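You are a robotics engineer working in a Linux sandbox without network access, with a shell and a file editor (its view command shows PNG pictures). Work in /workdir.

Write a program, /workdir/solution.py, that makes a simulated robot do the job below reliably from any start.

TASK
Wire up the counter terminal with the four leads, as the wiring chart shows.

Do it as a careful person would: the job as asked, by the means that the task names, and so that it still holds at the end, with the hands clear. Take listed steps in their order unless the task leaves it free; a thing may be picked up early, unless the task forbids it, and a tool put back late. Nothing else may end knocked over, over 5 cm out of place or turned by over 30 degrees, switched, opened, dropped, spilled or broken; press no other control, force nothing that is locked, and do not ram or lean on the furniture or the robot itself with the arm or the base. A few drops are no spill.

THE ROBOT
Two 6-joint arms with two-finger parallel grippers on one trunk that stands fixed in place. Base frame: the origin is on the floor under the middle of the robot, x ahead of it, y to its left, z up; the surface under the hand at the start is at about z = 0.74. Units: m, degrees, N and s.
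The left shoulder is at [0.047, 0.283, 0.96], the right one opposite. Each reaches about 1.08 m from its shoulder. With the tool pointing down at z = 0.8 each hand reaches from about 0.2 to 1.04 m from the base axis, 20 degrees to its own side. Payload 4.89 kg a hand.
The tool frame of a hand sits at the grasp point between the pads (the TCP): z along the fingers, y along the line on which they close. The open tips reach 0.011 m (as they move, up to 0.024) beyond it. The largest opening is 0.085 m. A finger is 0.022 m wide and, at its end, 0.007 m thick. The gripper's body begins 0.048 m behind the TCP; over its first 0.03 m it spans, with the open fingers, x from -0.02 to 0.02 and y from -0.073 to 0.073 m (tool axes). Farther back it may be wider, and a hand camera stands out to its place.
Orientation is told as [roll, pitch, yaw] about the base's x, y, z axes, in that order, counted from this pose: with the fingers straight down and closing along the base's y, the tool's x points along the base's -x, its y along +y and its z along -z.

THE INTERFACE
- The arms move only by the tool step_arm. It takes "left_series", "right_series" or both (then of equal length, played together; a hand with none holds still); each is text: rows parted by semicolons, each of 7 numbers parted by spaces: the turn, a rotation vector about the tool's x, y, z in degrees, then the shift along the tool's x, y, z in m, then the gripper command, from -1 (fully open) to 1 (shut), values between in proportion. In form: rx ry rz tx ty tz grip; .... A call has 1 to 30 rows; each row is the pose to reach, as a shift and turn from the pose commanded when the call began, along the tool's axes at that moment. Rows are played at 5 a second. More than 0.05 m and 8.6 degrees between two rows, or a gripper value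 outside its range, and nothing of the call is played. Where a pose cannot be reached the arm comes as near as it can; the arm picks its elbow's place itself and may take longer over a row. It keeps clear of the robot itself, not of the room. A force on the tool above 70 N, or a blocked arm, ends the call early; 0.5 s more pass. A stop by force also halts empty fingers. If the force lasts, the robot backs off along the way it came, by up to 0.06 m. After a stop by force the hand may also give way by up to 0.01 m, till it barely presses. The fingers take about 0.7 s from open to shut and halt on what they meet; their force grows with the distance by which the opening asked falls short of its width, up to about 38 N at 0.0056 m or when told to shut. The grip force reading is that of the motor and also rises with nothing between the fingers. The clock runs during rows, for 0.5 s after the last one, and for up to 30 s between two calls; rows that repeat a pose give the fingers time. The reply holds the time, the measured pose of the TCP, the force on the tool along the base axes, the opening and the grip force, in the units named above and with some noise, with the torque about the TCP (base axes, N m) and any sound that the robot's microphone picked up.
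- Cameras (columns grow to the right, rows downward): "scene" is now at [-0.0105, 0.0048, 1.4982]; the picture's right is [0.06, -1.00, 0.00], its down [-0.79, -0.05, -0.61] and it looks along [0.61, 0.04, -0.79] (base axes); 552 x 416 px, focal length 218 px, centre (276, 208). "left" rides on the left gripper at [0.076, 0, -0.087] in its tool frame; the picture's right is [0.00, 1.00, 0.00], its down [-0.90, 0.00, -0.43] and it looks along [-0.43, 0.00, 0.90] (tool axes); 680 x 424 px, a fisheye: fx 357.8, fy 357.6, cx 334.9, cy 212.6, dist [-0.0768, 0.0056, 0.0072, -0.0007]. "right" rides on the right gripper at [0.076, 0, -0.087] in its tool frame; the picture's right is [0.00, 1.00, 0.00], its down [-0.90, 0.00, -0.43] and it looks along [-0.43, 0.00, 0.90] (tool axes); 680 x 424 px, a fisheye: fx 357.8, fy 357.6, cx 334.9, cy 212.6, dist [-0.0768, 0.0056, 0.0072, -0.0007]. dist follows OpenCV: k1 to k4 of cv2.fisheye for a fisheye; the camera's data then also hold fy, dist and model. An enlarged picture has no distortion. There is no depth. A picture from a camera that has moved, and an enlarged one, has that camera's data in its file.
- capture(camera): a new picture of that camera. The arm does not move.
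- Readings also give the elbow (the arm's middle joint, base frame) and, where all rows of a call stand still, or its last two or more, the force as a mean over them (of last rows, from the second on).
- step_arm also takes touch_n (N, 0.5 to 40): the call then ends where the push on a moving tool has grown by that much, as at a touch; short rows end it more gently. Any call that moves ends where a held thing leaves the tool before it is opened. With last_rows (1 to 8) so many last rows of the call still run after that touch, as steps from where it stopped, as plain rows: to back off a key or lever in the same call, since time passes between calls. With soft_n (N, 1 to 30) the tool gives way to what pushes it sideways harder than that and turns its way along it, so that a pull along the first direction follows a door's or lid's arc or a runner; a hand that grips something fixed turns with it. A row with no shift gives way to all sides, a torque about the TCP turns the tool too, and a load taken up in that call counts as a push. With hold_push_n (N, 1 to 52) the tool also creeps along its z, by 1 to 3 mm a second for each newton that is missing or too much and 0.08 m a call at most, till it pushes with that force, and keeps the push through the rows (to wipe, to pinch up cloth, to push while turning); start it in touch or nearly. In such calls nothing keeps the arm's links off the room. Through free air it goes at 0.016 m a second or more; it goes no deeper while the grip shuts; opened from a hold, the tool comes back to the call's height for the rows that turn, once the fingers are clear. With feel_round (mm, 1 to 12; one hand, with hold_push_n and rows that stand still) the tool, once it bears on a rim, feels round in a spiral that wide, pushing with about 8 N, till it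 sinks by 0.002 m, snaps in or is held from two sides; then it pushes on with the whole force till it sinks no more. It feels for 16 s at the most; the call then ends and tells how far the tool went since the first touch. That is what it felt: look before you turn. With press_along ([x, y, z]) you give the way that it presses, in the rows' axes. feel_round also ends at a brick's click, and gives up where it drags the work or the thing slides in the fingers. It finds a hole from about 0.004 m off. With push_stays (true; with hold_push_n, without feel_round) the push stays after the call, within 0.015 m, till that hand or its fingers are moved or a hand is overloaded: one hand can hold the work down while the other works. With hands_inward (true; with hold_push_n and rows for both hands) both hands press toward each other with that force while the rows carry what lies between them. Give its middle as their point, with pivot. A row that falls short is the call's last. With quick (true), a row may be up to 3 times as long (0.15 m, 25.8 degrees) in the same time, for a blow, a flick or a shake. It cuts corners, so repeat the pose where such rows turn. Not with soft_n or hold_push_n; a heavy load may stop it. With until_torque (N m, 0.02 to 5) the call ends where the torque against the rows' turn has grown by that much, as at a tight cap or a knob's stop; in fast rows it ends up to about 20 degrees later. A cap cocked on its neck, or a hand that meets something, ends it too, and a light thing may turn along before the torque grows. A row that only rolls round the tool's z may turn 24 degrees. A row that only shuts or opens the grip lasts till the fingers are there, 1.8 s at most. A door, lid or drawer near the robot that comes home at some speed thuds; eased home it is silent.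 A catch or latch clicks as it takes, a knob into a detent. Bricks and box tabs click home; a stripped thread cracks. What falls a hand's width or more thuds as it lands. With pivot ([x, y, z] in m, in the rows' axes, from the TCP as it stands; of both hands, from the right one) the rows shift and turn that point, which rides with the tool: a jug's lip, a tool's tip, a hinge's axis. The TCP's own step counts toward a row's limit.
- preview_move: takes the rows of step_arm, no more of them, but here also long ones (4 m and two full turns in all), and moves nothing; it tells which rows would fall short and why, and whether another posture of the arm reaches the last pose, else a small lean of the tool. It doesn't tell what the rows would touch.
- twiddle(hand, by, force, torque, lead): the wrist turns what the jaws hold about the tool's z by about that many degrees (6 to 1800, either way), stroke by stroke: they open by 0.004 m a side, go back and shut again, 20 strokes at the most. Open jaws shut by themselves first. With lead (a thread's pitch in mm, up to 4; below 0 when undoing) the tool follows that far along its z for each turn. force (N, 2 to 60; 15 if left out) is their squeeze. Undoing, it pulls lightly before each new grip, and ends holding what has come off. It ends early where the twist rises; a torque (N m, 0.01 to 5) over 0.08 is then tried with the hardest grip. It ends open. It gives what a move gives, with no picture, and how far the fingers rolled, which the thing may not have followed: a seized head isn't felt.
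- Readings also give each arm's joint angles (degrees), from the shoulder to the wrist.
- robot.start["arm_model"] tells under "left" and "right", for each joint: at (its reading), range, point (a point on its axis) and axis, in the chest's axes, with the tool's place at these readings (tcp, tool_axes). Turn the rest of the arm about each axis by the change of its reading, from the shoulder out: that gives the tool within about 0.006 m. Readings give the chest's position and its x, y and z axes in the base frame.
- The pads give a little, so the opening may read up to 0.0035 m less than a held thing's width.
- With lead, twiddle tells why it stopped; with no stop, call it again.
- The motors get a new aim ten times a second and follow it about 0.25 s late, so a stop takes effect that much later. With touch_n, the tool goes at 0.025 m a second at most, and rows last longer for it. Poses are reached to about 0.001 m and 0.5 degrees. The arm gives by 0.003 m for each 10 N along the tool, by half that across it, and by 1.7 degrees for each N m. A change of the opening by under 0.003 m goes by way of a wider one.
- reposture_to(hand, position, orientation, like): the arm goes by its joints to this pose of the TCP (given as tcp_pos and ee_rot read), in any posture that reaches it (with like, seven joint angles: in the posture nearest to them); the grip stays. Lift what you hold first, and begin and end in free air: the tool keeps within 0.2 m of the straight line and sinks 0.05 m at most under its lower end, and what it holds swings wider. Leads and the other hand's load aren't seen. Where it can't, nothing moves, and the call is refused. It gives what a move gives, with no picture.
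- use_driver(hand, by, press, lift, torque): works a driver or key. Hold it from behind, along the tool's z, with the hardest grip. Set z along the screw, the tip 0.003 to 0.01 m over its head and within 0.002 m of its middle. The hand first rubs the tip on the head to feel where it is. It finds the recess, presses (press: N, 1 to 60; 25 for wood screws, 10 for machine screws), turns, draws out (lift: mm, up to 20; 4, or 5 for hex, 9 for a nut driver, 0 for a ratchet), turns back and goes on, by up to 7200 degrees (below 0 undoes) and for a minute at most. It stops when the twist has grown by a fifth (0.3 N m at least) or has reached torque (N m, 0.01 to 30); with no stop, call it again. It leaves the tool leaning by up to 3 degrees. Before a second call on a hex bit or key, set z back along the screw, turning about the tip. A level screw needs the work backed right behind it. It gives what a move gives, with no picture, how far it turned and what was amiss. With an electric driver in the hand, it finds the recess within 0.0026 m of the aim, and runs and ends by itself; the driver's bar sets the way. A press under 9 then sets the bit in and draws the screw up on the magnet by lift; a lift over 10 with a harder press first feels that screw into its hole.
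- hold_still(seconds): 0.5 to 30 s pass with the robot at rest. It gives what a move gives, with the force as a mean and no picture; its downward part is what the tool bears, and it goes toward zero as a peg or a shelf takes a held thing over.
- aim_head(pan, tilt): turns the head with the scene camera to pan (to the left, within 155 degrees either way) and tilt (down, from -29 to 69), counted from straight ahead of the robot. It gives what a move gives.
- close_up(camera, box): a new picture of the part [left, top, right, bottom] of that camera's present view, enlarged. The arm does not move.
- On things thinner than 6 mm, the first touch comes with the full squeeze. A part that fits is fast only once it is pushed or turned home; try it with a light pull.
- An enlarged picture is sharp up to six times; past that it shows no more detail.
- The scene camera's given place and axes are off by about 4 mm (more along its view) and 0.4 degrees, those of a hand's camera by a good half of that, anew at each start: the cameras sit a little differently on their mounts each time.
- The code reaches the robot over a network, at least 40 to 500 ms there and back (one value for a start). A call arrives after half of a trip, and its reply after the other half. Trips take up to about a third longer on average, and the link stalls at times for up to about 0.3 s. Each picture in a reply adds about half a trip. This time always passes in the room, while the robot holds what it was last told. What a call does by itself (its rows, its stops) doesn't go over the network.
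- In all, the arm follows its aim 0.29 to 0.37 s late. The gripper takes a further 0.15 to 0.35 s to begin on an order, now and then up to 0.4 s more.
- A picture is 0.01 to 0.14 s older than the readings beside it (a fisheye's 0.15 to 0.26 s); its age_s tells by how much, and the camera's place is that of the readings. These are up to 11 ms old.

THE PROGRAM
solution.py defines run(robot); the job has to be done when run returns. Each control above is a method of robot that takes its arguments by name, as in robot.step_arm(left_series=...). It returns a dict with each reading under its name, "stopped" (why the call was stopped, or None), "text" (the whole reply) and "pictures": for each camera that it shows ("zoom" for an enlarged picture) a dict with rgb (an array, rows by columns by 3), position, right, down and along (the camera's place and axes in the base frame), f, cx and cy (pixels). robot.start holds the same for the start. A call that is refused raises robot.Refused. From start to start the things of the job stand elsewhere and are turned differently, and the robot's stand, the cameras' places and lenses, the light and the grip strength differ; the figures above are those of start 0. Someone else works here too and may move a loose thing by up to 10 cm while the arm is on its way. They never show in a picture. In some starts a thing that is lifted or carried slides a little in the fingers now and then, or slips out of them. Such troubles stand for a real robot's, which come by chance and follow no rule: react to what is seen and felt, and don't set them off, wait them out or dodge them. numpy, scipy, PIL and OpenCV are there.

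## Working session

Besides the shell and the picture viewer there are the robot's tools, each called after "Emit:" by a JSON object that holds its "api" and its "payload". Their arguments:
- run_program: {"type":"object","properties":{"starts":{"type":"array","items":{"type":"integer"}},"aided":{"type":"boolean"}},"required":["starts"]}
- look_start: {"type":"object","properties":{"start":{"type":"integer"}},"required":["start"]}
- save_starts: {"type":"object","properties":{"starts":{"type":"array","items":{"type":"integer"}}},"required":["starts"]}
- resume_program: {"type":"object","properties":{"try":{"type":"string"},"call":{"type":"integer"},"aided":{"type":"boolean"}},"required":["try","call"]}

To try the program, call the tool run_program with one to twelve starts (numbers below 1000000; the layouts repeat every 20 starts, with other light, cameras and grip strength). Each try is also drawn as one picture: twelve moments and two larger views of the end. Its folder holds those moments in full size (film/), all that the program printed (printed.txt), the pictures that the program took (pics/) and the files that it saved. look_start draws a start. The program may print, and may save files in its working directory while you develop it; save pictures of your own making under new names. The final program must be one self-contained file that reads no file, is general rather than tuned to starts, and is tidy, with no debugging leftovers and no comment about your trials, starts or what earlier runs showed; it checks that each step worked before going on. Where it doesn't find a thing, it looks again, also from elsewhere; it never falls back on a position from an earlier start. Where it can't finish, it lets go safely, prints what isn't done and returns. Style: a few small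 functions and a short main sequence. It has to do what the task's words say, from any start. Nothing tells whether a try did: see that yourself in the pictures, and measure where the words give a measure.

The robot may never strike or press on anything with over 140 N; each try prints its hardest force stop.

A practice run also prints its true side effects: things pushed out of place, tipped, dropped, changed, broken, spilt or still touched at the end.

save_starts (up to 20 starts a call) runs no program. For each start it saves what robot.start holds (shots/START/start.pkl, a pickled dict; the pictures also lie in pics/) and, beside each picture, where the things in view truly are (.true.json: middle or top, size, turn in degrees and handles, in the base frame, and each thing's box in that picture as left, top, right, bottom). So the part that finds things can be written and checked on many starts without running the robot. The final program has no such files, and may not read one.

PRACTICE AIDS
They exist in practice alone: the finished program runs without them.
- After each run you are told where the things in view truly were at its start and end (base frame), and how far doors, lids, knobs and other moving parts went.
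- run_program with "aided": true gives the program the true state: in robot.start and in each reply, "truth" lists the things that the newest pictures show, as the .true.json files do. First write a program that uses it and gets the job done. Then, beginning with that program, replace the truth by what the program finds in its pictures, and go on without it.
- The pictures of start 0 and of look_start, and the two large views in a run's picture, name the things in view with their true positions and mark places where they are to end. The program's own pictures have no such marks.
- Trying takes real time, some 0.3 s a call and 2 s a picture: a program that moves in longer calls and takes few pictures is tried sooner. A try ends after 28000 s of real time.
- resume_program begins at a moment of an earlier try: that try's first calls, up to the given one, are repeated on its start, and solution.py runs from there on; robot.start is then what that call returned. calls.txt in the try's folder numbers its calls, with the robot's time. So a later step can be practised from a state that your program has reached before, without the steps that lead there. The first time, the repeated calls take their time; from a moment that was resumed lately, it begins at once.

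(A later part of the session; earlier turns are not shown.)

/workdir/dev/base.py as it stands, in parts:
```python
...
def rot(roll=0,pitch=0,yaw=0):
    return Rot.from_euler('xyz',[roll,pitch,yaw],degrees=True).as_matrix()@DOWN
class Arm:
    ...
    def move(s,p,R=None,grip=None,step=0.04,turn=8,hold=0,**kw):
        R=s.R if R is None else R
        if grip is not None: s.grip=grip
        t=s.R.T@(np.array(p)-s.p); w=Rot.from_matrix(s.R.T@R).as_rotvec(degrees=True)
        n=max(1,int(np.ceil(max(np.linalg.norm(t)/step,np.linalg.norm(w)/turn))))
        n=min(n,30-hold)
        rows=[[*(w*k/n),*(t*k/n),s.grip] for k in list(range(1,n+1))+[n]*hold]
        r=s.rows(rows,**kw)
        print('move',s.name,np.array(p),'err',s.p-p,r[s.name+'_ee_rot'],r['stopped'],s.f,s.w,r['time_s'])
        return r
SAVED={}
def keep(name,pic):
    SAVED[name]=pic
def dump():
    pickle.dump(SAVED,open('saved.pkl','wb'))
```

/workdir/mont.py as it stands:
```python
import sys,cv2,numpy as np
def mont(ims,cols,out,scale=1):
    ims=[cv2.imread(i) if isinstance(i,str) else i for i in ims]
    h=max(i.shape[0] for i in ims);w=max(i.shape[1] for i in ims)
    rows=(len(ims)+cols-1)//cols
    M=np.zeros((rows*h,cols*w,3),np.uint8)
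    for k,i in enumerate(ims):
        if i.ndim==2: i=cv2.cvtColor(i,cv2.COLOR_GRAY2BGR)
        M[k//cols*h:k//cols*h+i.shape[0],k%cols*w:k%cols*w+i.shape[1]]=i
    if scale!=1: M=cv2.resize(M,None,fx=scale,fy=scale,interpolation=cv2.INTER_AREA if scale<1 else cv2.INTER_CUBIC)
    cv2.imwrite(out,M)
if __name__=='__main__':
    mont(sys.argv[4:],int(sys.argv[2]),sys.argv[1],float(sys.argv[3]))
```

```bash
cd /workdir; ls -R runs | head -60; cut -c1-400 runs/002_start1/printed.txt | head -120; cat runs/002_start1/calls.txt | cut -c1-200; ls
```

```text
runs:
002_start1

runs/002_start1:
calls.txt
film
film.png
pics
printed.txt
saved.pkl
solution.py

runs/002_start1/film:
00_0s.png
01_0s.png
02_4s.png
03_4s.png
04_4s.png
05_10s.png
06_10s.png
07_15s.png
08_15s.png
09_15s.png
10_18s.png
11_18s.png

runs/002_start1/pics:
000_left.json
000_left.png
000_right.json
000_right.png
000_scene.json
000_scene.png
003_scene.json
003_scene.png
004_zoom.json
004_zoom.png
006_left.json
006_left.png
007_zoom.json
007_zoom.png
010_left.json
010_left.png
011_zoom.json
011_zoom.png
013_left.json
013_left.png
014_zoom.json
014_zoom.png
016_left.json
016_left.png
017_zoom.json
017_zoom.png
020_left.json
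020_left.png
021_zoom.json
021_zoom.png
[{'name': 'black power lead', 'centre': [0.49, 0.168, 0.742], 'corners': [[0.458, 0.053, 0.746], [0.506, 0.05, 0.746], [0.514, 0.27, 0.742], [0.485, 0.272, 0.742]], 'top_z': 0.746}, {'name': 'black power plug', 'centre': [0.456, 0.029, 0.746], 'size': [0.013, 0.013, 0.052], 'yaw': 176.0, 'tilt': 90, 'foot_top_z': [0.74, 0.753]}, {'name': 'black power plug', 'centre': [0.504, 0.026, 0.746], 'size':
move right [ 0.45 -0.45  1.1 ] err [-0.0008 -0.0004  0.0007] [0.2, -0.1, 0.0] None [ 0.1 -0.9  0.6] 0.0851 1.9
time_s: 1.9
left_tcp_pos: [0.527, 0.1911, 1.1012]
left_ee_rot: [0.0, 0.0, 0.0]
left_contact_force: [-0.1, 0.1, 0.6]
left_wrist_torque: [0.01, 0.01, -0.02]
left_width: 0.0851
left_grip_force: 0.1
left_joint angles: [11.2, 1.7, 0.0, 94.4, 96.1, 90.0, 11.2]
left_elbow: [0.0725, 0.4082, 1.386]
right_tcp_pos: [0.4492, -0.4504, 1.1007]
right_ee_rot: [0.2, -0.1, 0.0]
right_contact_force: [0.1, -0.9, 0.6]
right_wrist_torque: [0.01, 0.01, 0.02]
right_width: 0.0851
right_grip_force: 0.0
right_joint angles: [-24.7, -17.2, 0.0, 110.6, 93.5, 89.7, -24.7]
right_elbow: [-0.0514, -0.3612, 1.366]
right joints allow a turn about the tool's z of: [200.0, -150.0]
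chest position: [0.0001, -0.0001, 0.96]
chest axes: [[1.0, -0.0001, -0.0001], [0.0001, 1.0, 0.0], [0.0001, 0.0, 1.0]]
head pan, tilt: [-2.5, 47.9]
dict_keys(['stopped', 'text', 'time_s', 'left_tcp_pos', 'left_ee_rot', 'left_contact_force', 'left_wrist_torque', 'left_width', 'left_grip_force', 'left_joint angles', 'left_elbow', 'right_tcp_pos', 'right_ee_rot', 'right_contact_force', 'right_wrist_torque', 'right_width', 'right_grip_force', 'right_joint angles', 'right_elbow', "right joints allow a turn about the tool's z of", 'chest position',
move left [0.45 0.45 1.1 ] err [-0.0008  0.0006  0.0002] [-0.2, -0.1, 0.0] None [ 0.  -0.6 -0.4] 0.0851 4.2
taken
dict_keys(['stopped', 'text', 'taken', 'truth', 'pictures']) dict_keys(['scene'])
4.62 times; it has an f, cx and cy of its own
dict_keys(['stopped', 'text', '4.62 times; it has an f, cx and cy of its own', 'truth', 'pictures']) dict_keys(['zoom'])
{'position': array([-0.0064, -0.0035,  1.504 ]), 'right': array([-0.0437, -0.999 ,  0.    ]), 'down': array([-0.7415,  0.0324, -0.6701]), 'along': array([ 0.6695, -0.0293, -0.7422]), 'f': 1028.0, 'cx': 373.1, 'cy': 453.0, 'age_s': 0.018, 'rgb': (416, 552, 3)}
move left [0.66 0.35 0.88] err [ 0.0003 -0.0002 -0.0009] [0.4, -34.6, -0.2] None [ 0.3 -0.2 -0.5] 0.0851 7.6
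{'position': array([0.5491, 0.3493, 0.9073]), 'right': array([0.0001, 1.    , 0.0052]), 'down': array([ 0.4965, -0.0045,  0.8681]), 'along': array([ 0.8681,  0.0025, -0.4965]), 'f': 722.4, 'cx': 339.7, 'cy': 346.2, 'age_s': 0.213, 'rgb': (680, 680, 3)}
[{'name': 'black power lead', 'centre': [0.49, 0.168, 0.742], 'corners': [[0.458, 0.053, 0.746], [0.506, 0.05, 0.746], [0.514, 0.27, 0.742], [0.485, 0.272, 0.742]], 'top_z': 0.746}, {'name': 'black power plug', 'centre': [0.456, 0.029, 0.746], 'size': [0.013, 0.013, 0.052], 'yaw': 176.0, 'tilt': 90, 'foot_top_z': [0.74, 0.753]}, {'name': 'black power plug', 'centre': [0.504, 0.026, 0.746], 'size':
move left [0.66 0.2  0.88] err [0.     0.0007 0.0013] [0.0, -35.1, 0.2] None [ 0.  -0.3 -0.7] 0.0851 9.9
{'position': array([0.5485, 0.2003, 0.9083]), 'right': array([-0.0017,  1.    , -0.0028]), 'down': array([0.4908, 0.0033, 0.8713]), 'along': array([ 0.8713,  0.0001, -0.4908]), 'f': 722.4, 'cx': 339.7, 'cy': 346.2, 'age_s': 0.212, 'rgb': (680, 680, 3)}
[{'name': 'black power lead', 'centre': [0.49, 0.168, 0.742], 'corners': [[0.458, 0.053, 0.746], [0.506, 0.05, 0.746], [0.514, 0.27, 0.742], [0.485, 0.272, 0.742]], 'top_z': 0.746}, {'name': 'black power plug', 'centre': [0.456, 0.029, 0.746], 'size': [0.013, 0.013, 0.052], 'yaw': 176.0, 'tilt': 90, 'foot_top_z': [0.74, 0.753]}, {'name': 'black power plug', 'centre': [0.504, 0.026, 0.746], 'size':
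move left [0.66 0.05 0.88] err [ 0.0006 -0.0009  0.    ] [0.0, -35.1, 0.2] None [0.4 0.1 0.3] 0.0851 12.3
{'position': array([0.5489, 0.0486, 0.907 ]), 'right': array([-0.0018,  1.    , -0.0028]), 'down': array([0.4906, 0.0034, 0.8714]), 'along': array([ 0.8714,  0.0002, -0.4906]), 'f': 722.4, 'cx': 339.7, 'cy': 346.2, 'age_s': 0.225, 'rgb': (680, 680, 3)}
[{'name': 'black power lead', 'centre': [0.49, 0.168, 0.742], 'corners': [[0.458, 0.053, 0.746], [0.506, 0.05, 0.746], [0.514, 0.27, 0.742], [0.485, 0.272, 0.742]], 'top_z': 0.746}, {'name': 'black power plug', 'centre': [0.456, 0.029, 0.746], 'size': [0.013, 0.013, 0.052], 'yaw': 176.0, 'tilt': 90, 'foot_top_z': [0.74, 0.753]}, {'name': 'black power plug', 'centre': [0.504, 0.026, 0.746], 'size':
move left [ 0.66 -0.1   0.88] err [-0.0024 -0.0008  0.0008] [0.1, -35.1, -0.4] None [-0.3 -1.  -0.2] 0.0851 14.7
{'position': array([ 0.5463, -0.1002,  0.908 ]), 'right': array([ 0.0068,  1.    , -0.0028]), 'down': array([ 0.4908, -0.0009,  0.8712]), 'along': array([ 0.8712, -0.0074, -0.4908]), 'f': 722.4, 'cx': 339.7, 'cy': 346.2, 'age_s': 0.204, 'rgb': (680, 680, 3)}
[{'name': 'black power lead', 'centre': [0.49, 0.168, 0.742], 'corners': [[0.458, 0.053, 0.746], [0.506, 0.05, 0.746], [0.514, 0.27, 0.742], [0.485, 0.272, 0.742]], 'top_z': 0.746}, {'name': 'black power plug', 'centre': [0.456, 0.029, 0.746], 'size': [0.013, 0.013, 0.052], 'yaw': 176.0, 'tilt': 90, 'foot_top_z': [0.74, 0.753]}, {'name': 'black power plug', 'centre': [0.504, 0.026, 0.746], 'size':
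move left [ 0.66 -0.25  0.88] err [ 0.0008  0.0021 -0.0012] [-0.3, -34.8, 0.0] None [0.  0.  0.2] 0.0851 17.1
{'position': array([ 0.5495, -0.2478,  0.9064]), 'right': array([ 0.0036,  1.    , -0.0075]), 'down': array([0.4948, 0.0048, 0.869 ]), 'along': array([ 0.869 , -0.0068, -0.4948]), 'f': 722.4, 'cx': 339.7, 'cy': 346.2, 'age_s': 0.213, 'rgb': (680, 680, 3)}
[{'name': 'black power lead', 'centre': [0.49, 0.168, 0.742], 'corners': [[0.458, 0.053, 0.746], [0.506, 0.05, 0.746], [0.514, 0.27, 0.742], [0.485, 0.272, 0.742]], 'top_z': 0.746}, {'name': 'black power plug', 'centre': [0.456, 0.029, 0.746], 'size': [0.013, 0.013, 0.052], 'yaw': 176.0, 'tilt': 90, 'foot_top_z': [0.74, 0.753]}, {'name': 'black power plug', 'centre': [0.504, 0.026, 0.746], 'size':
1 1.9 s step_arm
2 4.2 s step_arm
3 4.5 s capture
4 4.9 s close_up
5 7.6 s step_arm
6 7.8 s capture
7 8.2 s close_up
8 9.9 s step_arm
9 10.2 s capture
10 10.6 s close_up
11 12.3 s step_arm
12 12.6 s capture
13 12.9 s close_up
14 14.7 s step_arm
15 14.9 s capture
16 15.3 s close_up
17 17.1 s step_arm
18 17.4 s capture
19 17.8 s close_up
dev
mont.py
pics
runs
shots
solution.py
start0
v
```

View /workdir/runs/002_start1/film.png

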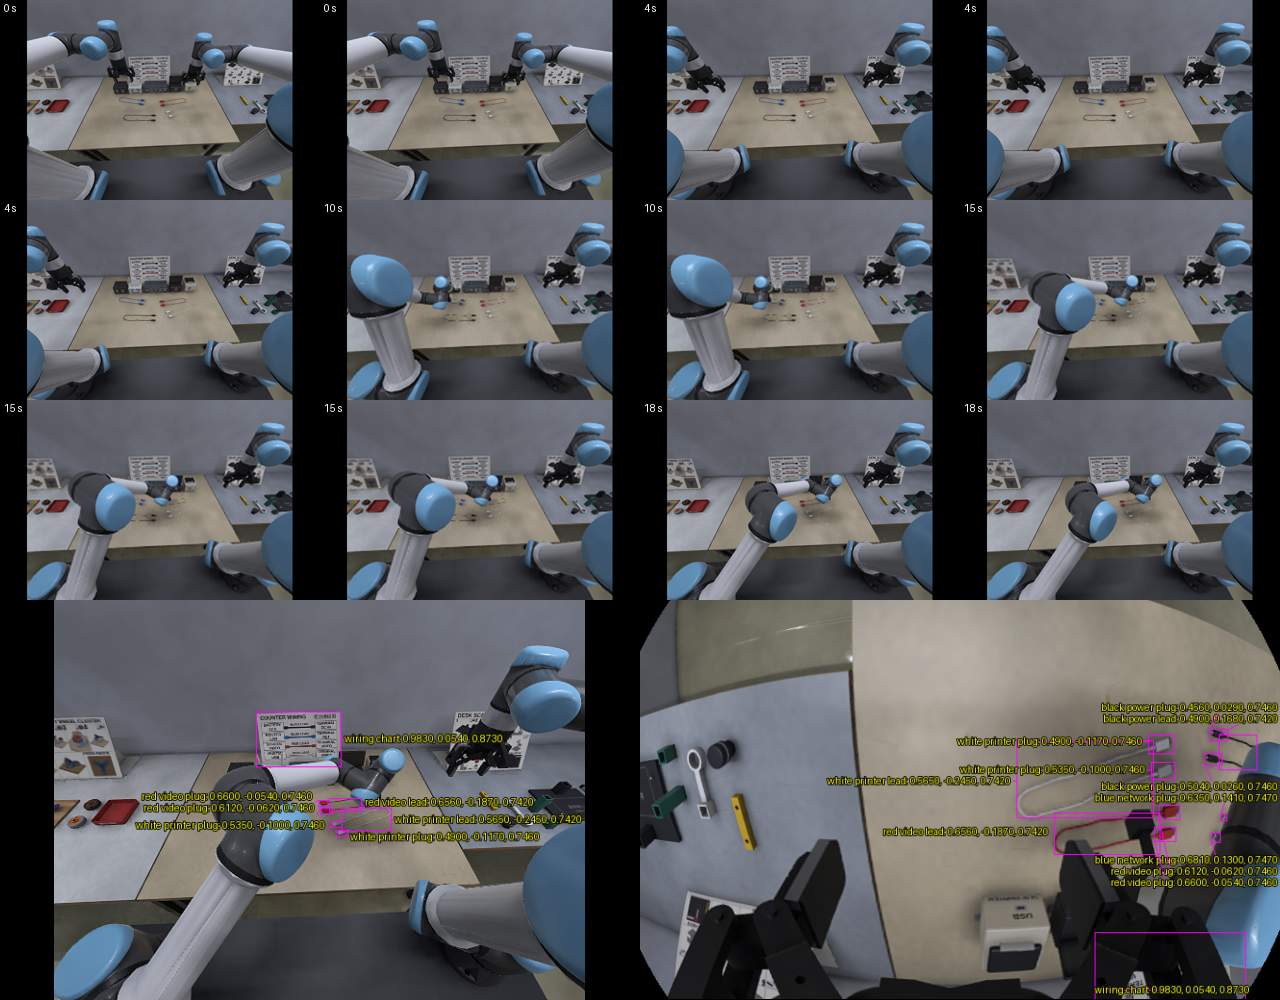

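```bash
cd /workdir; python3 -c "
from mont import *
import pickle
S=pickle.load(open('runs/002_start1/saved.pkl','rb'))
mont([S[f'z{i}']['rgb'][::-1,::-1,::-1][60:560] for i in range(5)]+[S['chart']['rgb'][...,::-1]],3,'v/a.png',0.9)
"
```

```text
(no output)
```

View /workdir/v/a.png

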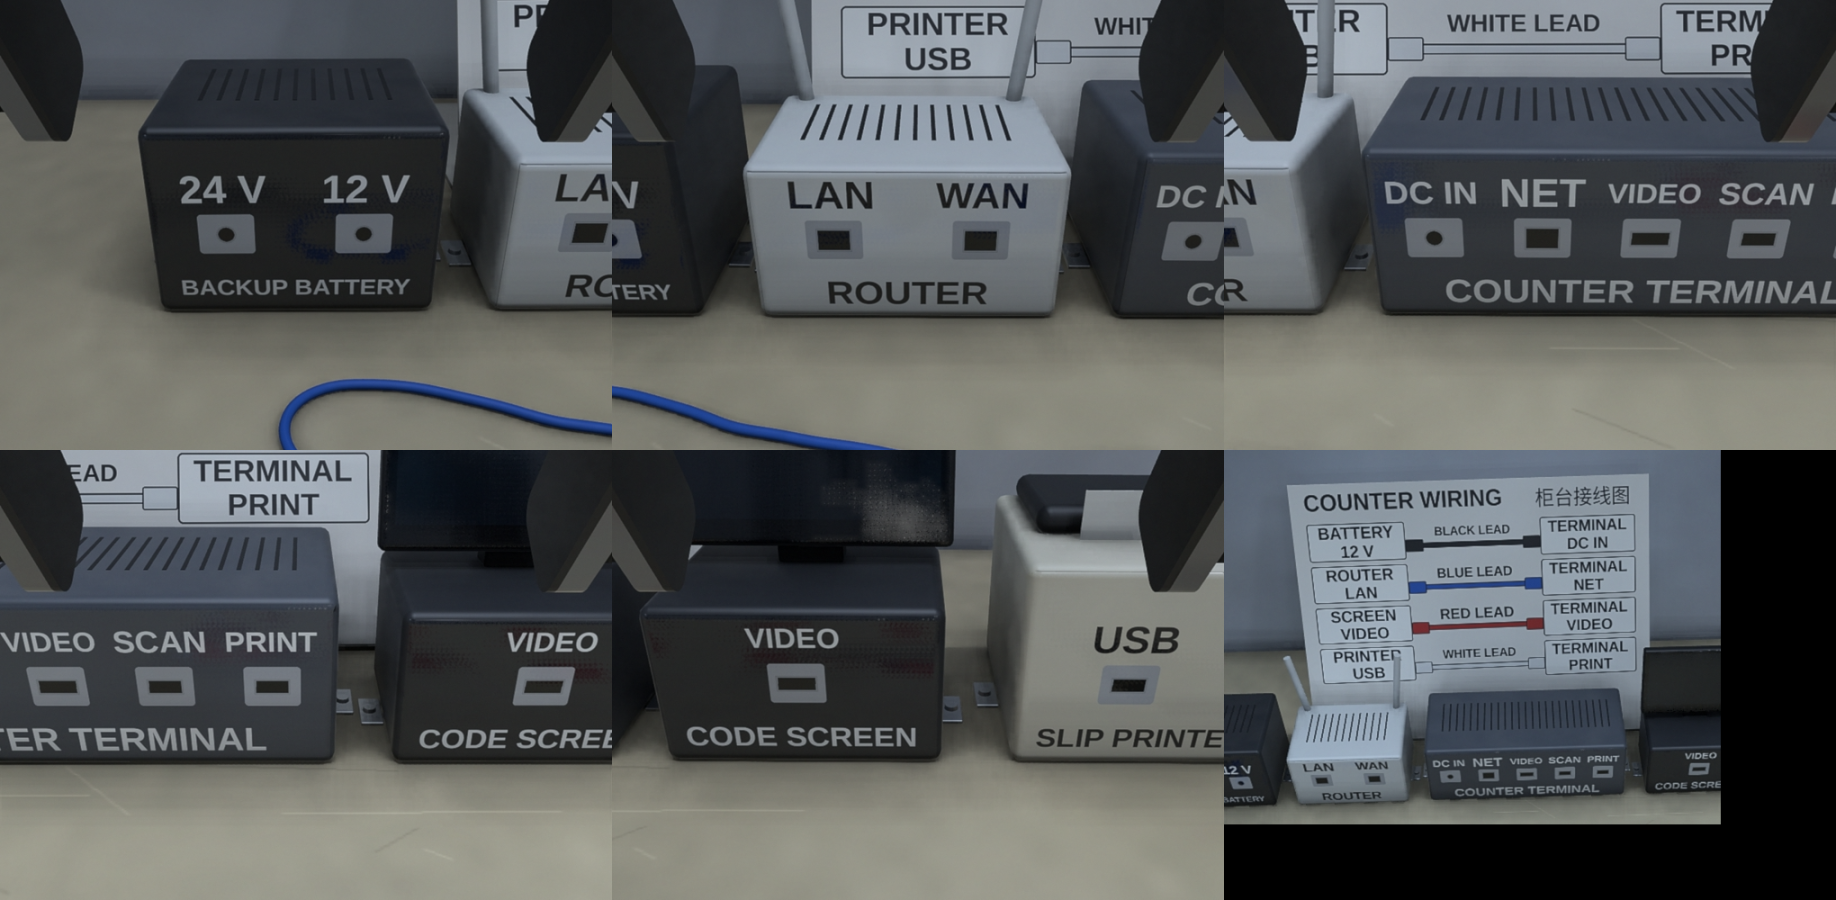

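```bash
cd /workdir; sed -i "s/^        print('move'/        if VERB: print('move'/; s/^SAVED={}/SAVED={};VERB=True/" dev/base.py; cat dev/base.py > solution.py; cat >> solution.py <<'E'
VERB=False
def run(robot):
    L=Arm(robot,'left');R=Arm(robot,'right')
    R.move([0.45,-0.5,1.1])
    for A,ys,sg in ((L,[0.36,0.24,0.12,0.0],1),(R,[-0.36,-0.24,-0.12,0.0],-1)):
        n=A.name
        A.move([0.58,sg*0.17,1.05],rot(0,10,0))
        keep(f'top_{n}',robot.capture(camera=n)['pictures'][n])
        keep(f'topz_{n}',robot.close_up(camera=n,box=[135,10,535,310])['pictures']['zoom'])
        if sg==1:
            A.move([0.62,0.03,1.06],rot(0,-40,0))
            keep('chart',robot.close_up(camera=n,box=[135,60,535,330])['pictures']['zoom'])
        for i,y in enumerate(ys):
            A.move([0.62,y,0.87],rot(0,-42,0))
            keep(f'w_{n}{i}',robot.capture(camera=n)['pictures'][n])
            keep(f'z_{n}{i}',robot.close_up(camera=n,box=[175,130,495,290])['pictures']['zoom'])
        A.move([0.45,sg*0.5,1.1],rot())
    dump()
E
```

```text
(no output)
```

Emit:
{"api": "run_program", "payload": {"starts": [0,1,2,3,4,5,6,7,8,9], "aided": true}}

```text
start 0: the program ran to its end; ended at 41 s after 35 calls; force stops 0; side effects: none; picture: runs/003_start0/film.png
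truly, at the start (base frame, m): black power lead middle [0.386, 0.222, 0.742]; black power plug middle [0.431, 0.086, 0.746], turned -152.0 degrees; black power plug middle [0.473, 0.109, 0.746], turned -152.0 degrees; blue network lead middle [0.705, 0.254, 0.742]; blue network plug middle [0.668, 0.136, 0.747], turned 154.0 degrees; blue network plug middle [0.711, 0.115, 0.747], turned 154.0 degrees; red video lead middle [0.697, -0.333, 0.742]; red video plug middle [0.665, -0.206, 0.746], turned 7.0 degrees; red video plug middle [0.712, -0.2, 0.746], turned 7.0 degrees; white printer lead middle [0.453, -0.168, 0.742]; white printer plug middle [0.445, -0.021, 0.746], turned -6.0 degrees; white printer plug middle [0.493, -0.026, 0.746], turned -6.0 degrees
truly, at the end (base frame, m): black power lead middle [0.386, 0.222, 0.742]; black power plug middle [0.431, 0.086, 0.746], turned -152.0 degrees; black power plug middle [0.473, 0.109, 0.746], turned -152.0 degrees; blue network lead middle [0.705, 0.254, 0.742]; blue network plug middle [0.668, 0.136, 0.747], turned 154.0 degrees; blue network plug middle [0.711, 0.115, 0.747], turned 154.0 degrees; red video lead middle [0.697, -0.333, 0.742]; red video plug middle [0.665, -0.206, 0.746], turned 7.0 degrees; red video plug middle [0.712, -0.2, 0.746], turned 7.0 degrees; white printer lead middle [0.453, -0.168, 0.742]; white printer plug middle [0.445, -0.021, 0.746], turned -6.0 degrees; white printer plug middle [0.493, -0.026, 0.746], turned -6.0 degrees

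start 1: the program ran to its end; ended at 43 s after 35 calls; force stops 0; side effects: none; picture: runs/003_start1/film.png
truly, at the start (base frame, m): black power lead middle [0.49, 0.168, 0.742]; black power plug middle [0.456, 0.029, 0.746], turned 176.0 degrees; black power plug middle [0.504, 0.026, 0.746], turned 176.0 degrees; blue network lead middle [0.69, 0.264, 0.742]; blue network plug middle [0.635, 0.141, 0.747], turned 166.0 degrees; blue network plug middle [0.681, 0.13, 0.747], turned 166.0 degrees; red video lead middle [0.656, -0.187, 0.742]; red video plug middle [0.612, -0.062, 0.746], turned 9.0 degrees; red video plug middle [0.66, -0.054, 0.746], turned 9.0 degrees; white printer lead middle [0.565, -0.245, 0.742]; white printer plug middle [0.49, -0.117, 0.746], turned 21.0 degrees; white printer plug middle [0.535, -0.1, 0.746], turned 21.0 degrees
truly, at the end (base frame, m): black power lead middle [0.49, 0.168, 0.742]; black power plug middle [0.456, 0.029, 0.746], turned 176.0 degrees; black power plug middle [0.504, 0.026, 0.746], turned 176.0 degrees; blue network lead middle [0.69, 0.264, 0.742]; blue network plug middle [0.635, 0.141, 0.747], turned 166.0 degrees; blue network plug middle [0.681, 0.13, 0.747], turned 166.0 degrees; red video lead middle [0.656, -0.187, 0.742]; red video plug middle [0.612, -0.062, 0.746], turned 9.0 degrees; red video plug middle [0.66, -0.054, 0.746], turned 9.0 degrees; white printer lead middle [0.565, -0.245, 0.742]; white printer plug middle [0.49, -0.117, 0.746], turned 21.0 degrees; white printer plug middle [0.535, -0.1, 0.746], turned 21.0 degrees

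start 2: the program ran to its end; ended at 38 s after 35 calls; force stops 0; side effects: none; picture: runs/003_start2/film.png
truly, at the start (base frame, m): black power lead middle [0.572, 0.185, 0.743]; black power plug middle [0.523, 0.051, 0.746], turned 170.0 degrees; black power plug middle [0.57, 0.042, 0.746], turned 175.0 degrees; blue network lead middle [0.598, 0.276, 0.743]; blue network plug middle [0.66, 0.156, 0.747], turned -143.0 degrees; blue network plug middle [0.697, 0.186, 0.747], turned -143.0 degrees; red video lead middle [0.544, -0.183, 0.742]; red video plug middle [0.558, -0.051, 0.746], turned -17.0 degrees; red video plug middle [0.604, -0.065, 0.746], turned -17.0 degrees; white printer lead middle [0.462, -0.177, 0.742]; white printer plug middle [0.424, -0.034, 0.746], turned 6.0 degrees; white printer plug middle [0.472, -0.03, 0.746], turned 6.0 degrees
truly, at the end (base frame, m): black power lead middle [0.572, 0.185, 0.743]; black power plug middle [0.523, 0.051, 0.746], turned 170.0 degrees; black power plug middle [0.57, 0.042, 0.746], turned 175.0 degrees; blue network lead middle [0.598, 0.276, 0.743]; blue network plug middle [0.66, 0.156, 0.747], turned -143.0 degrees; blue network plug middle [0.697, 0.186, 0.747], turned -143.0 degrees; red video lead middle [0.544, -0.183, 0.742]; red video plug middle [0.558, -0.051, 0.746], turned -17.0 degrees; red video plug middle [0.604, -0.065, 0.746], turned -17.0 degrees; white printer lead middle [0.462, -0.177, 0.742]; white printer plug middle [0.424, -0.034, 0.746], turned 6.0 degrees; white printer plug middle [0.472, -0.03, 0.746], turned 6.0 degrees

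start 3: the program ran to its end; ended at 42 s after 35 calls; force stops 0; side effects: none; picture: runs/003_start3/film.png
truly, at the start (base frame, m): black power lead middle [0.67, 0.189, 0.742]; black power plug middle [0.684, 0.051, 0.746], turned -173.0 degrees; black power plug middle [0.731, 0.057, 0.746], turned -173.0 degrees; blue network lead middle [0.773, 0.329, 0.742]; blue network plug middle [0.713, 0.211, 0.747], turned 159.0 degrees; blue network plug middle [0.757, 0.194, 0.747], turned 159.0 degrees; red video lead middle [0.742, -0.23, 0.742]; red video plug middle [0.712, -0.101, 0.746], turned 3.0 degrees; red video plug middle [0.76, -0.099, 0.746], turned 3.0 degrees; white printer lead middle [0.566, -0.237, 0.742]; white printer plug middle [0.6, -0.093, 0.746], turned -23.0 degrees; white printer plug middle [0.644, -0.111, 0.746], turned -23.0 degrees
truly, at the end (base frame, m): black power lead middle [0.67, 0.189, 0.742]; black power plug middle [0.684, 0.051, 0.746], turned -173.0 degrees; black power plug middle [0.731, 0.057, 0.746], turned -173.0 degrees; blue network lead middle [0.773, 0.329, 0.742]; blue network plug middle [0.713, 0.211, 0.747], turned 159.0 degrees; blue network plug middle [0.757, 0.194, 0.747], turned 159.0 degrees; red video lead middle [0.742, -0.23, 0.742]; red video plug middle [0.712, -0.101, 0.746], turned 3.0 degrees; red video plug middle [0.76, -0.099, 0.746], turned 3.0 degrees; white printer lead middle [0.566, -0.237, 0.742]; white printer plug middle [0.6, -0.093, 0.746], turned -23.0 degrees; white printer plug middle [0.644, -0.111, 0.746], turned -23.0 degrees

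start 4: the program ran to its end; ended at 43 s after 35 calls; force stops 0; side effects: none; picture: runs/003_start4/film.png
truly, at the start (base frame, m): black power lead middle [0.488, 0.139, 0.742]; black power plug middle [0.552, 0.011, 0.746], turned -144.0 degrees; black power plug middle [0.59, 0.04, 0.746], turned -144.0 degrees; blue network lead middle [0.591, 0.292, 0.742]; blue network plug middle [0.635, 0.165, 0.747], turned -151.0 degrees; blue network plug middle [0.677, 0.188, 0.747], turned -151.0 degrees; red video lead middle [0.671, -0.205, 0.742]; red video plug middle [0.592, -0.1, 0.746], turned 30.0 degrees; red video plug middle [0.634, -0.076, 0.746], turned 30.0 degrees; white printer lead middle [0.427, -0.219, 0.742]; white printer plug middle [0.481, -0.082, 0.746], turned -31.0 degrees; white printer plug middle [0.522, -0.106, 0.746], turned -31.0 degrees
truly, at the end (base frame, m): black power lead middle [0.488, 0.139, 0.742]; black power plug middle [0.552, 0.011, 0.746], turned -144.0 degrees; black power plug middle [0.59, 0.04, 0.746], turned -144.0 degrees; blue network lead middle [0.591, 0.292, 0.742]; blue network plug middle [0.635, 0.165, 0.747], turned -151.0 degrees; blue network plug middle [0.677, 0.188, 0.747], turned -151.0 degrees; red video lead middle [0.671, -0.205, 0.742]; red video plug middle [0.592, -0.1, 0.746], turned 30.0 degrees; red video plug middle [0.634, -0.076, 0.746], turned 30.0 degrees; white printer lead middle [0.427, -0.219, 0.742]; white printer plug middle [0.481, -0.082, 0.746], turned -31.0 degrees; white printer plug middle [0.522, -0.106, 0.746], turned -31.0 degrees

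start 5: the program ran to its end; ended at 45 s after 35 calls; force stops 0; side effects: none; picture: runs/003_start5/film.png
truly, at the start (base frame, m): black power lead middle [0.464, 0.188, 0.742]; black power plug middle [0.503, 0.05, 0.746], turned -154.0 degrees; black power plug middle [0.547, 0.071, 0.746], turned -154.0 degrees; blue network lead middle [0.647, 0.192, 0.742]; blue network plug middle [0.651, 0.058, 0.747], turned -168.0 degrees; blue network plug middle [0.698, 0.068, 0.747], turned -168.0 degrees; red video lead middle [0.624, -0.185, 0.742]; red video plug middle [0.579, -0.057, 0.746], turned -3.0 degrees; red video plug middle [0.627, -0.059, 0.746], turned -3.0 degrees; white printer lead middle [0.48, -0.291, 0.742]; white printer plug middle [0.542, -0.157, 0.746], turned -34.0 degrees; white printer plug middle [0.582, -0.184, 0.746], turned -34.0 degrees
truly, at the end (base frame, m): black power lead middle [0.464, 0.188, 0.742]; black power plug middle [0.503, 0.05, 0.746], turned -154.0 degrees; black power plug middle [0.547, 0.071, 0.746], turned -154.0 degrees; blue network lead middle [0.647, 0.192, 0.742]; blue network plug middle [0.651, 0.058, 0.747], turned -168.0 degrees; blue network plug middle [0.698, 0.068, 0.747], turned -168.0 degrees; red video lead middle [0.624, -0.185, 0.742]; red video plug middle [0.579, -0.057, 0.746], turned -3.0 degrees; red video plug middle [0.627, -0.059, 0.746], turned -3.0 degrees; white printer lead middle [0.48, -0.291, 0.742]; white printer plug middle [0.542, -0.157, 0.746], turned -34.0 degrees; white printer plug middle [0.582, -0.184, 0.746], turned -34.0 degrees

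start 6: the program ran to its end; ended at 32 s after 35 calls; force stops 0; side effects: none; picture: runs/003_start6/film.png
truly, at the start (base frame, m): black power lead middle [0.613, 0.178, 0.742]; black power plug middle [0.544, 0.053, 0.746], turned 161.0 degrees; black power plug middle [0.589, 0.037, 0.746], turned 161.0 degrees; blue network lead middle [0.701, 0.334, 0.742]; blue network plug middle [0.673, 0.203, 0.747], turned 178.0 degrees; blue network plug middle [0.721, 0.201, 0.747], turned 178.0 degrees; red video lead middle [0.678, -0.294, 0.742]; red video plug middle [0.638, -0.168, 0.746], turned 7.0 degrees; red video plug middle [0.686, -0.162, 0.746], turned 7.0 degrees; white printer lead middle [0.615, -0.155, 0.742]; white printer plug middle [0.67, -0.054, 0.746], turned 6.0 degrees; white printer plug middle [0.718, -0.049, 0.746], turned 6.0 degrees
truly, at the end (base frame, m): black power lead middle [0.613, 0.178, 0.742]; black power plug middle [0.544, 0.053, 0.746], turned 161.0 degrees; black power plug middle [0.589, 0.037, 0.746], turned 161.0 degrees; blue network lead middle [0.701, 0.334, 0.742]; blue network plug middle [0.673, 0.203, 0.747], turned 178.0 degrees; blue network plug middle [0.721, 0.201, 0.747], turned 178.0 degrees; red video lead middle [0.678, -0.294, 0.742]; red video plug middle [0.638, -0.168, 0.746], turned 7.0 degrees; red video plug middle [0.686, -0.162, 0.746], turned 7.0 degrees; white printer lead middle [0.615, -0.155, 0.742]; white printer plug middle [0.67, -0.054, 0.746], turned 6.0 degrees; white printer plug middle [0.718, -0.049, 0.746], turned 6.0 degrees

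start 7: the program ran to its end; ended at 50 s after 35 calls; force stops 0; side effects: none; picture: runs/003_start7/film.png
truly, at the start (base frame, m): black power lead middle [0.438, 0.132, 0.742]; black power plug middle [0.489, -0.001, 0.746], turned -149.0 degrees; black power plug middle [0.531, 0.024, 0.746], turned -149.0 degrees; blue network lead middle [0.573, 0.207, 0.742]; blue network plug middle [0.591, 0.074, 0.747], turned -162.0 degrees; blue network plug middle [0.637, 0.089, 0.747], turned -162.0 degrees; red video lead middle [0.535, -0.282, 0.742]; red video plug middle [0.555, -0.15, 0.746], turned -19.0 degrees; red video plug middle [0.601, -0.166, 0.746], turned -19.0 degrees; white printer lead middle [0.411, -0.285, 0.742]; white printer plug middle [0.432, -0.139, 0.746], turned -17.0 degrees; white printer plug middle [0.478, -0.153, 0.746], turned -17.0 degrees
truly, at the end (base frame, m): black power lead middle [0.438, 0.132, 0.742]; black power plug middle [0.489, -0.001, 0.746], turned -149.0 degrees; black power plug middle [0.531, 0.024, 0.746], turned -149.0 degrees; blue network lead middle [0.573, 0.207, 0.742]; blue network plug middle [0.591, 0.074, 0.747], turned -162.0 degrees; blue network plug middle [0.637, 0.089, 0.747], turned -162.0 degrees; red video lead middle [0.535, -0.282, 0.742]; red video plug middle [0.555, -0.15, 0.746], turned -19.0 degrees; red video plug middle [0.601, -0.166, 0.746], turned -19.0 degrees; white printer lead middle [0.411, -0.285, 0.742]; white printer plug middle [0.432, -0.139, 0.746], turned -17.0 degrees; white printer plug middle [0.478, -0.153, 0.746], turned -17.0 degrees

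start 8: the program ran to its end; ended at 36 s after 35 calls; force stops 0; side effects: none; picture: runs/003_start8/film.png
truly, at the start (base frame, m): black power lead middle [0.492, 0.219, 0.742]; black power plug middle [0.502, 0.077, 0.746], turned -166.0 degrees; black power plug middle [0.548, 0.088, 0.746], turned -166.0 degrees; blue network lead middle [0.591, 0.237, 0.742]; blue network plug middle [0.637, 0.111, 0.747], turned -150.0 degrees; blue network plug middle [0.679, 0.135, 0.747], turned -150.0 degrees; red video lead middle [0.606, -0.13, 0.742]; red video plug middle [0.549, -0.011, 0.746], turned 15.0 degrees; red video plug middle [0.595, 0.002, 0.746], turned 15.0 degrees; white printer lead middle [0.495, -0.289, 0.742]; white printer plug middle [0.473, -0.143, 0.746], turned -1.0 degrees; white printer plug middle [0.521, -0.144, 0.746], turned -1.0 degrees; wiring chart middle [0.948, 0.186, 0.873], turned -89.0 degrees
truly, at the end (base frame, m): black power lead middle [0.492, 0.219, 0.742]; black power plug middle [0.502, 0.077, 0.746], turned -166.0 degrees; black power plug middle [0.548, 0.088, 0.746], turned -166.0 degrees; blue network lead middle [0.591, 0.237, 0.742]; blue network plug middle [0.637, 0.111, 0.747], turned -150.0 degrees; blue network plug middle [0.679, 0.135, 0.747], turned -150.0 degrees; red video lead middle [0.606, -0.13, 0.742]; red video plug middle [0.549, -0.011, 0.746], turned 15.0 degrees; red video plug middle [0.595, 0.002, 0.746], turned 15.0 degrees; white printer lead middle [0.495, -0.289, 0.742]; white printer plug middle [0.473, -0.143, 0.746], turned -1.0 degrees; white printer plug middle [0.521, -0.144, 0.746], turned -1.0 degrees; camera head middle [0.445, -0.785,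 0.764], turned -90.0 degrees

start 9: the program ran to its end; ended at 33 s after 35 calls; force stops 0; side effects: none; picture: runs/003_start9/film.png
truly, at the start (base frame, m): black power lead middle [0.552, 0.222, 0.742]; black power plug middle [0.461, 0.112, 0.746], turned 150.0 degrees; black power plug middle [0.502, 0.088, 0.746], turned 150.0 degrees; blue network lead middle [0.693, 0.341, 0.742]; blue network plug middle [0.643, 0.221, 0.747], turned 158.0 degrees; blue network plug middle [0.688, 0.203, 0.747], turned 158.0 degrees; red video lead middle [0.699, -0.204, 0.742]; red video plug middle [0.657, -0.081, 0.746], turned 14.0 degrees; red video plug middle [0.704, -0.069, 0.746], turned 14.0 degrees; white printer lead middle [0.508, -0.173, 0.742]; white printer plug middle [0.458, -0.034, 0.746], turned 11.0 degrees; white printer plug middle [0.505, -0.025, 0.746], turned 11.0 degrees
truly, at the end (base frame, m): black power lead middle [0.552, 0.222, 0.742]; black power plug middle [0.461, 0.112, 0.746], turned 150.0 degrees; black power plug middle [0.502, 0.088, 0.746], turned 150.0 degrees; blue network lead middle [0.693, 0.341, 0.742]; blue network plug middle [0.643, 0.221, 0.747], turned 158.0 degrees; blue network plug middle [0.688, 0.203, 0.747], turned 158.0 degrees; red video lead middle [0.699, -0.204, 0.742]; red video plug middle [0.657, -0.081, 0.746], turned 14.0 degrees; red video plug middle [0.704, -0.069, 0.746], turned 14.0 degrees; white printer lead middle [0.508, -0.173, 0.742]; white printer plug middle [0.458, -0.034, 0.746], turned 11.0 degrees; white printer plug middle [0.505, -0.025, 0.746], turned 11.0 degrees
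```

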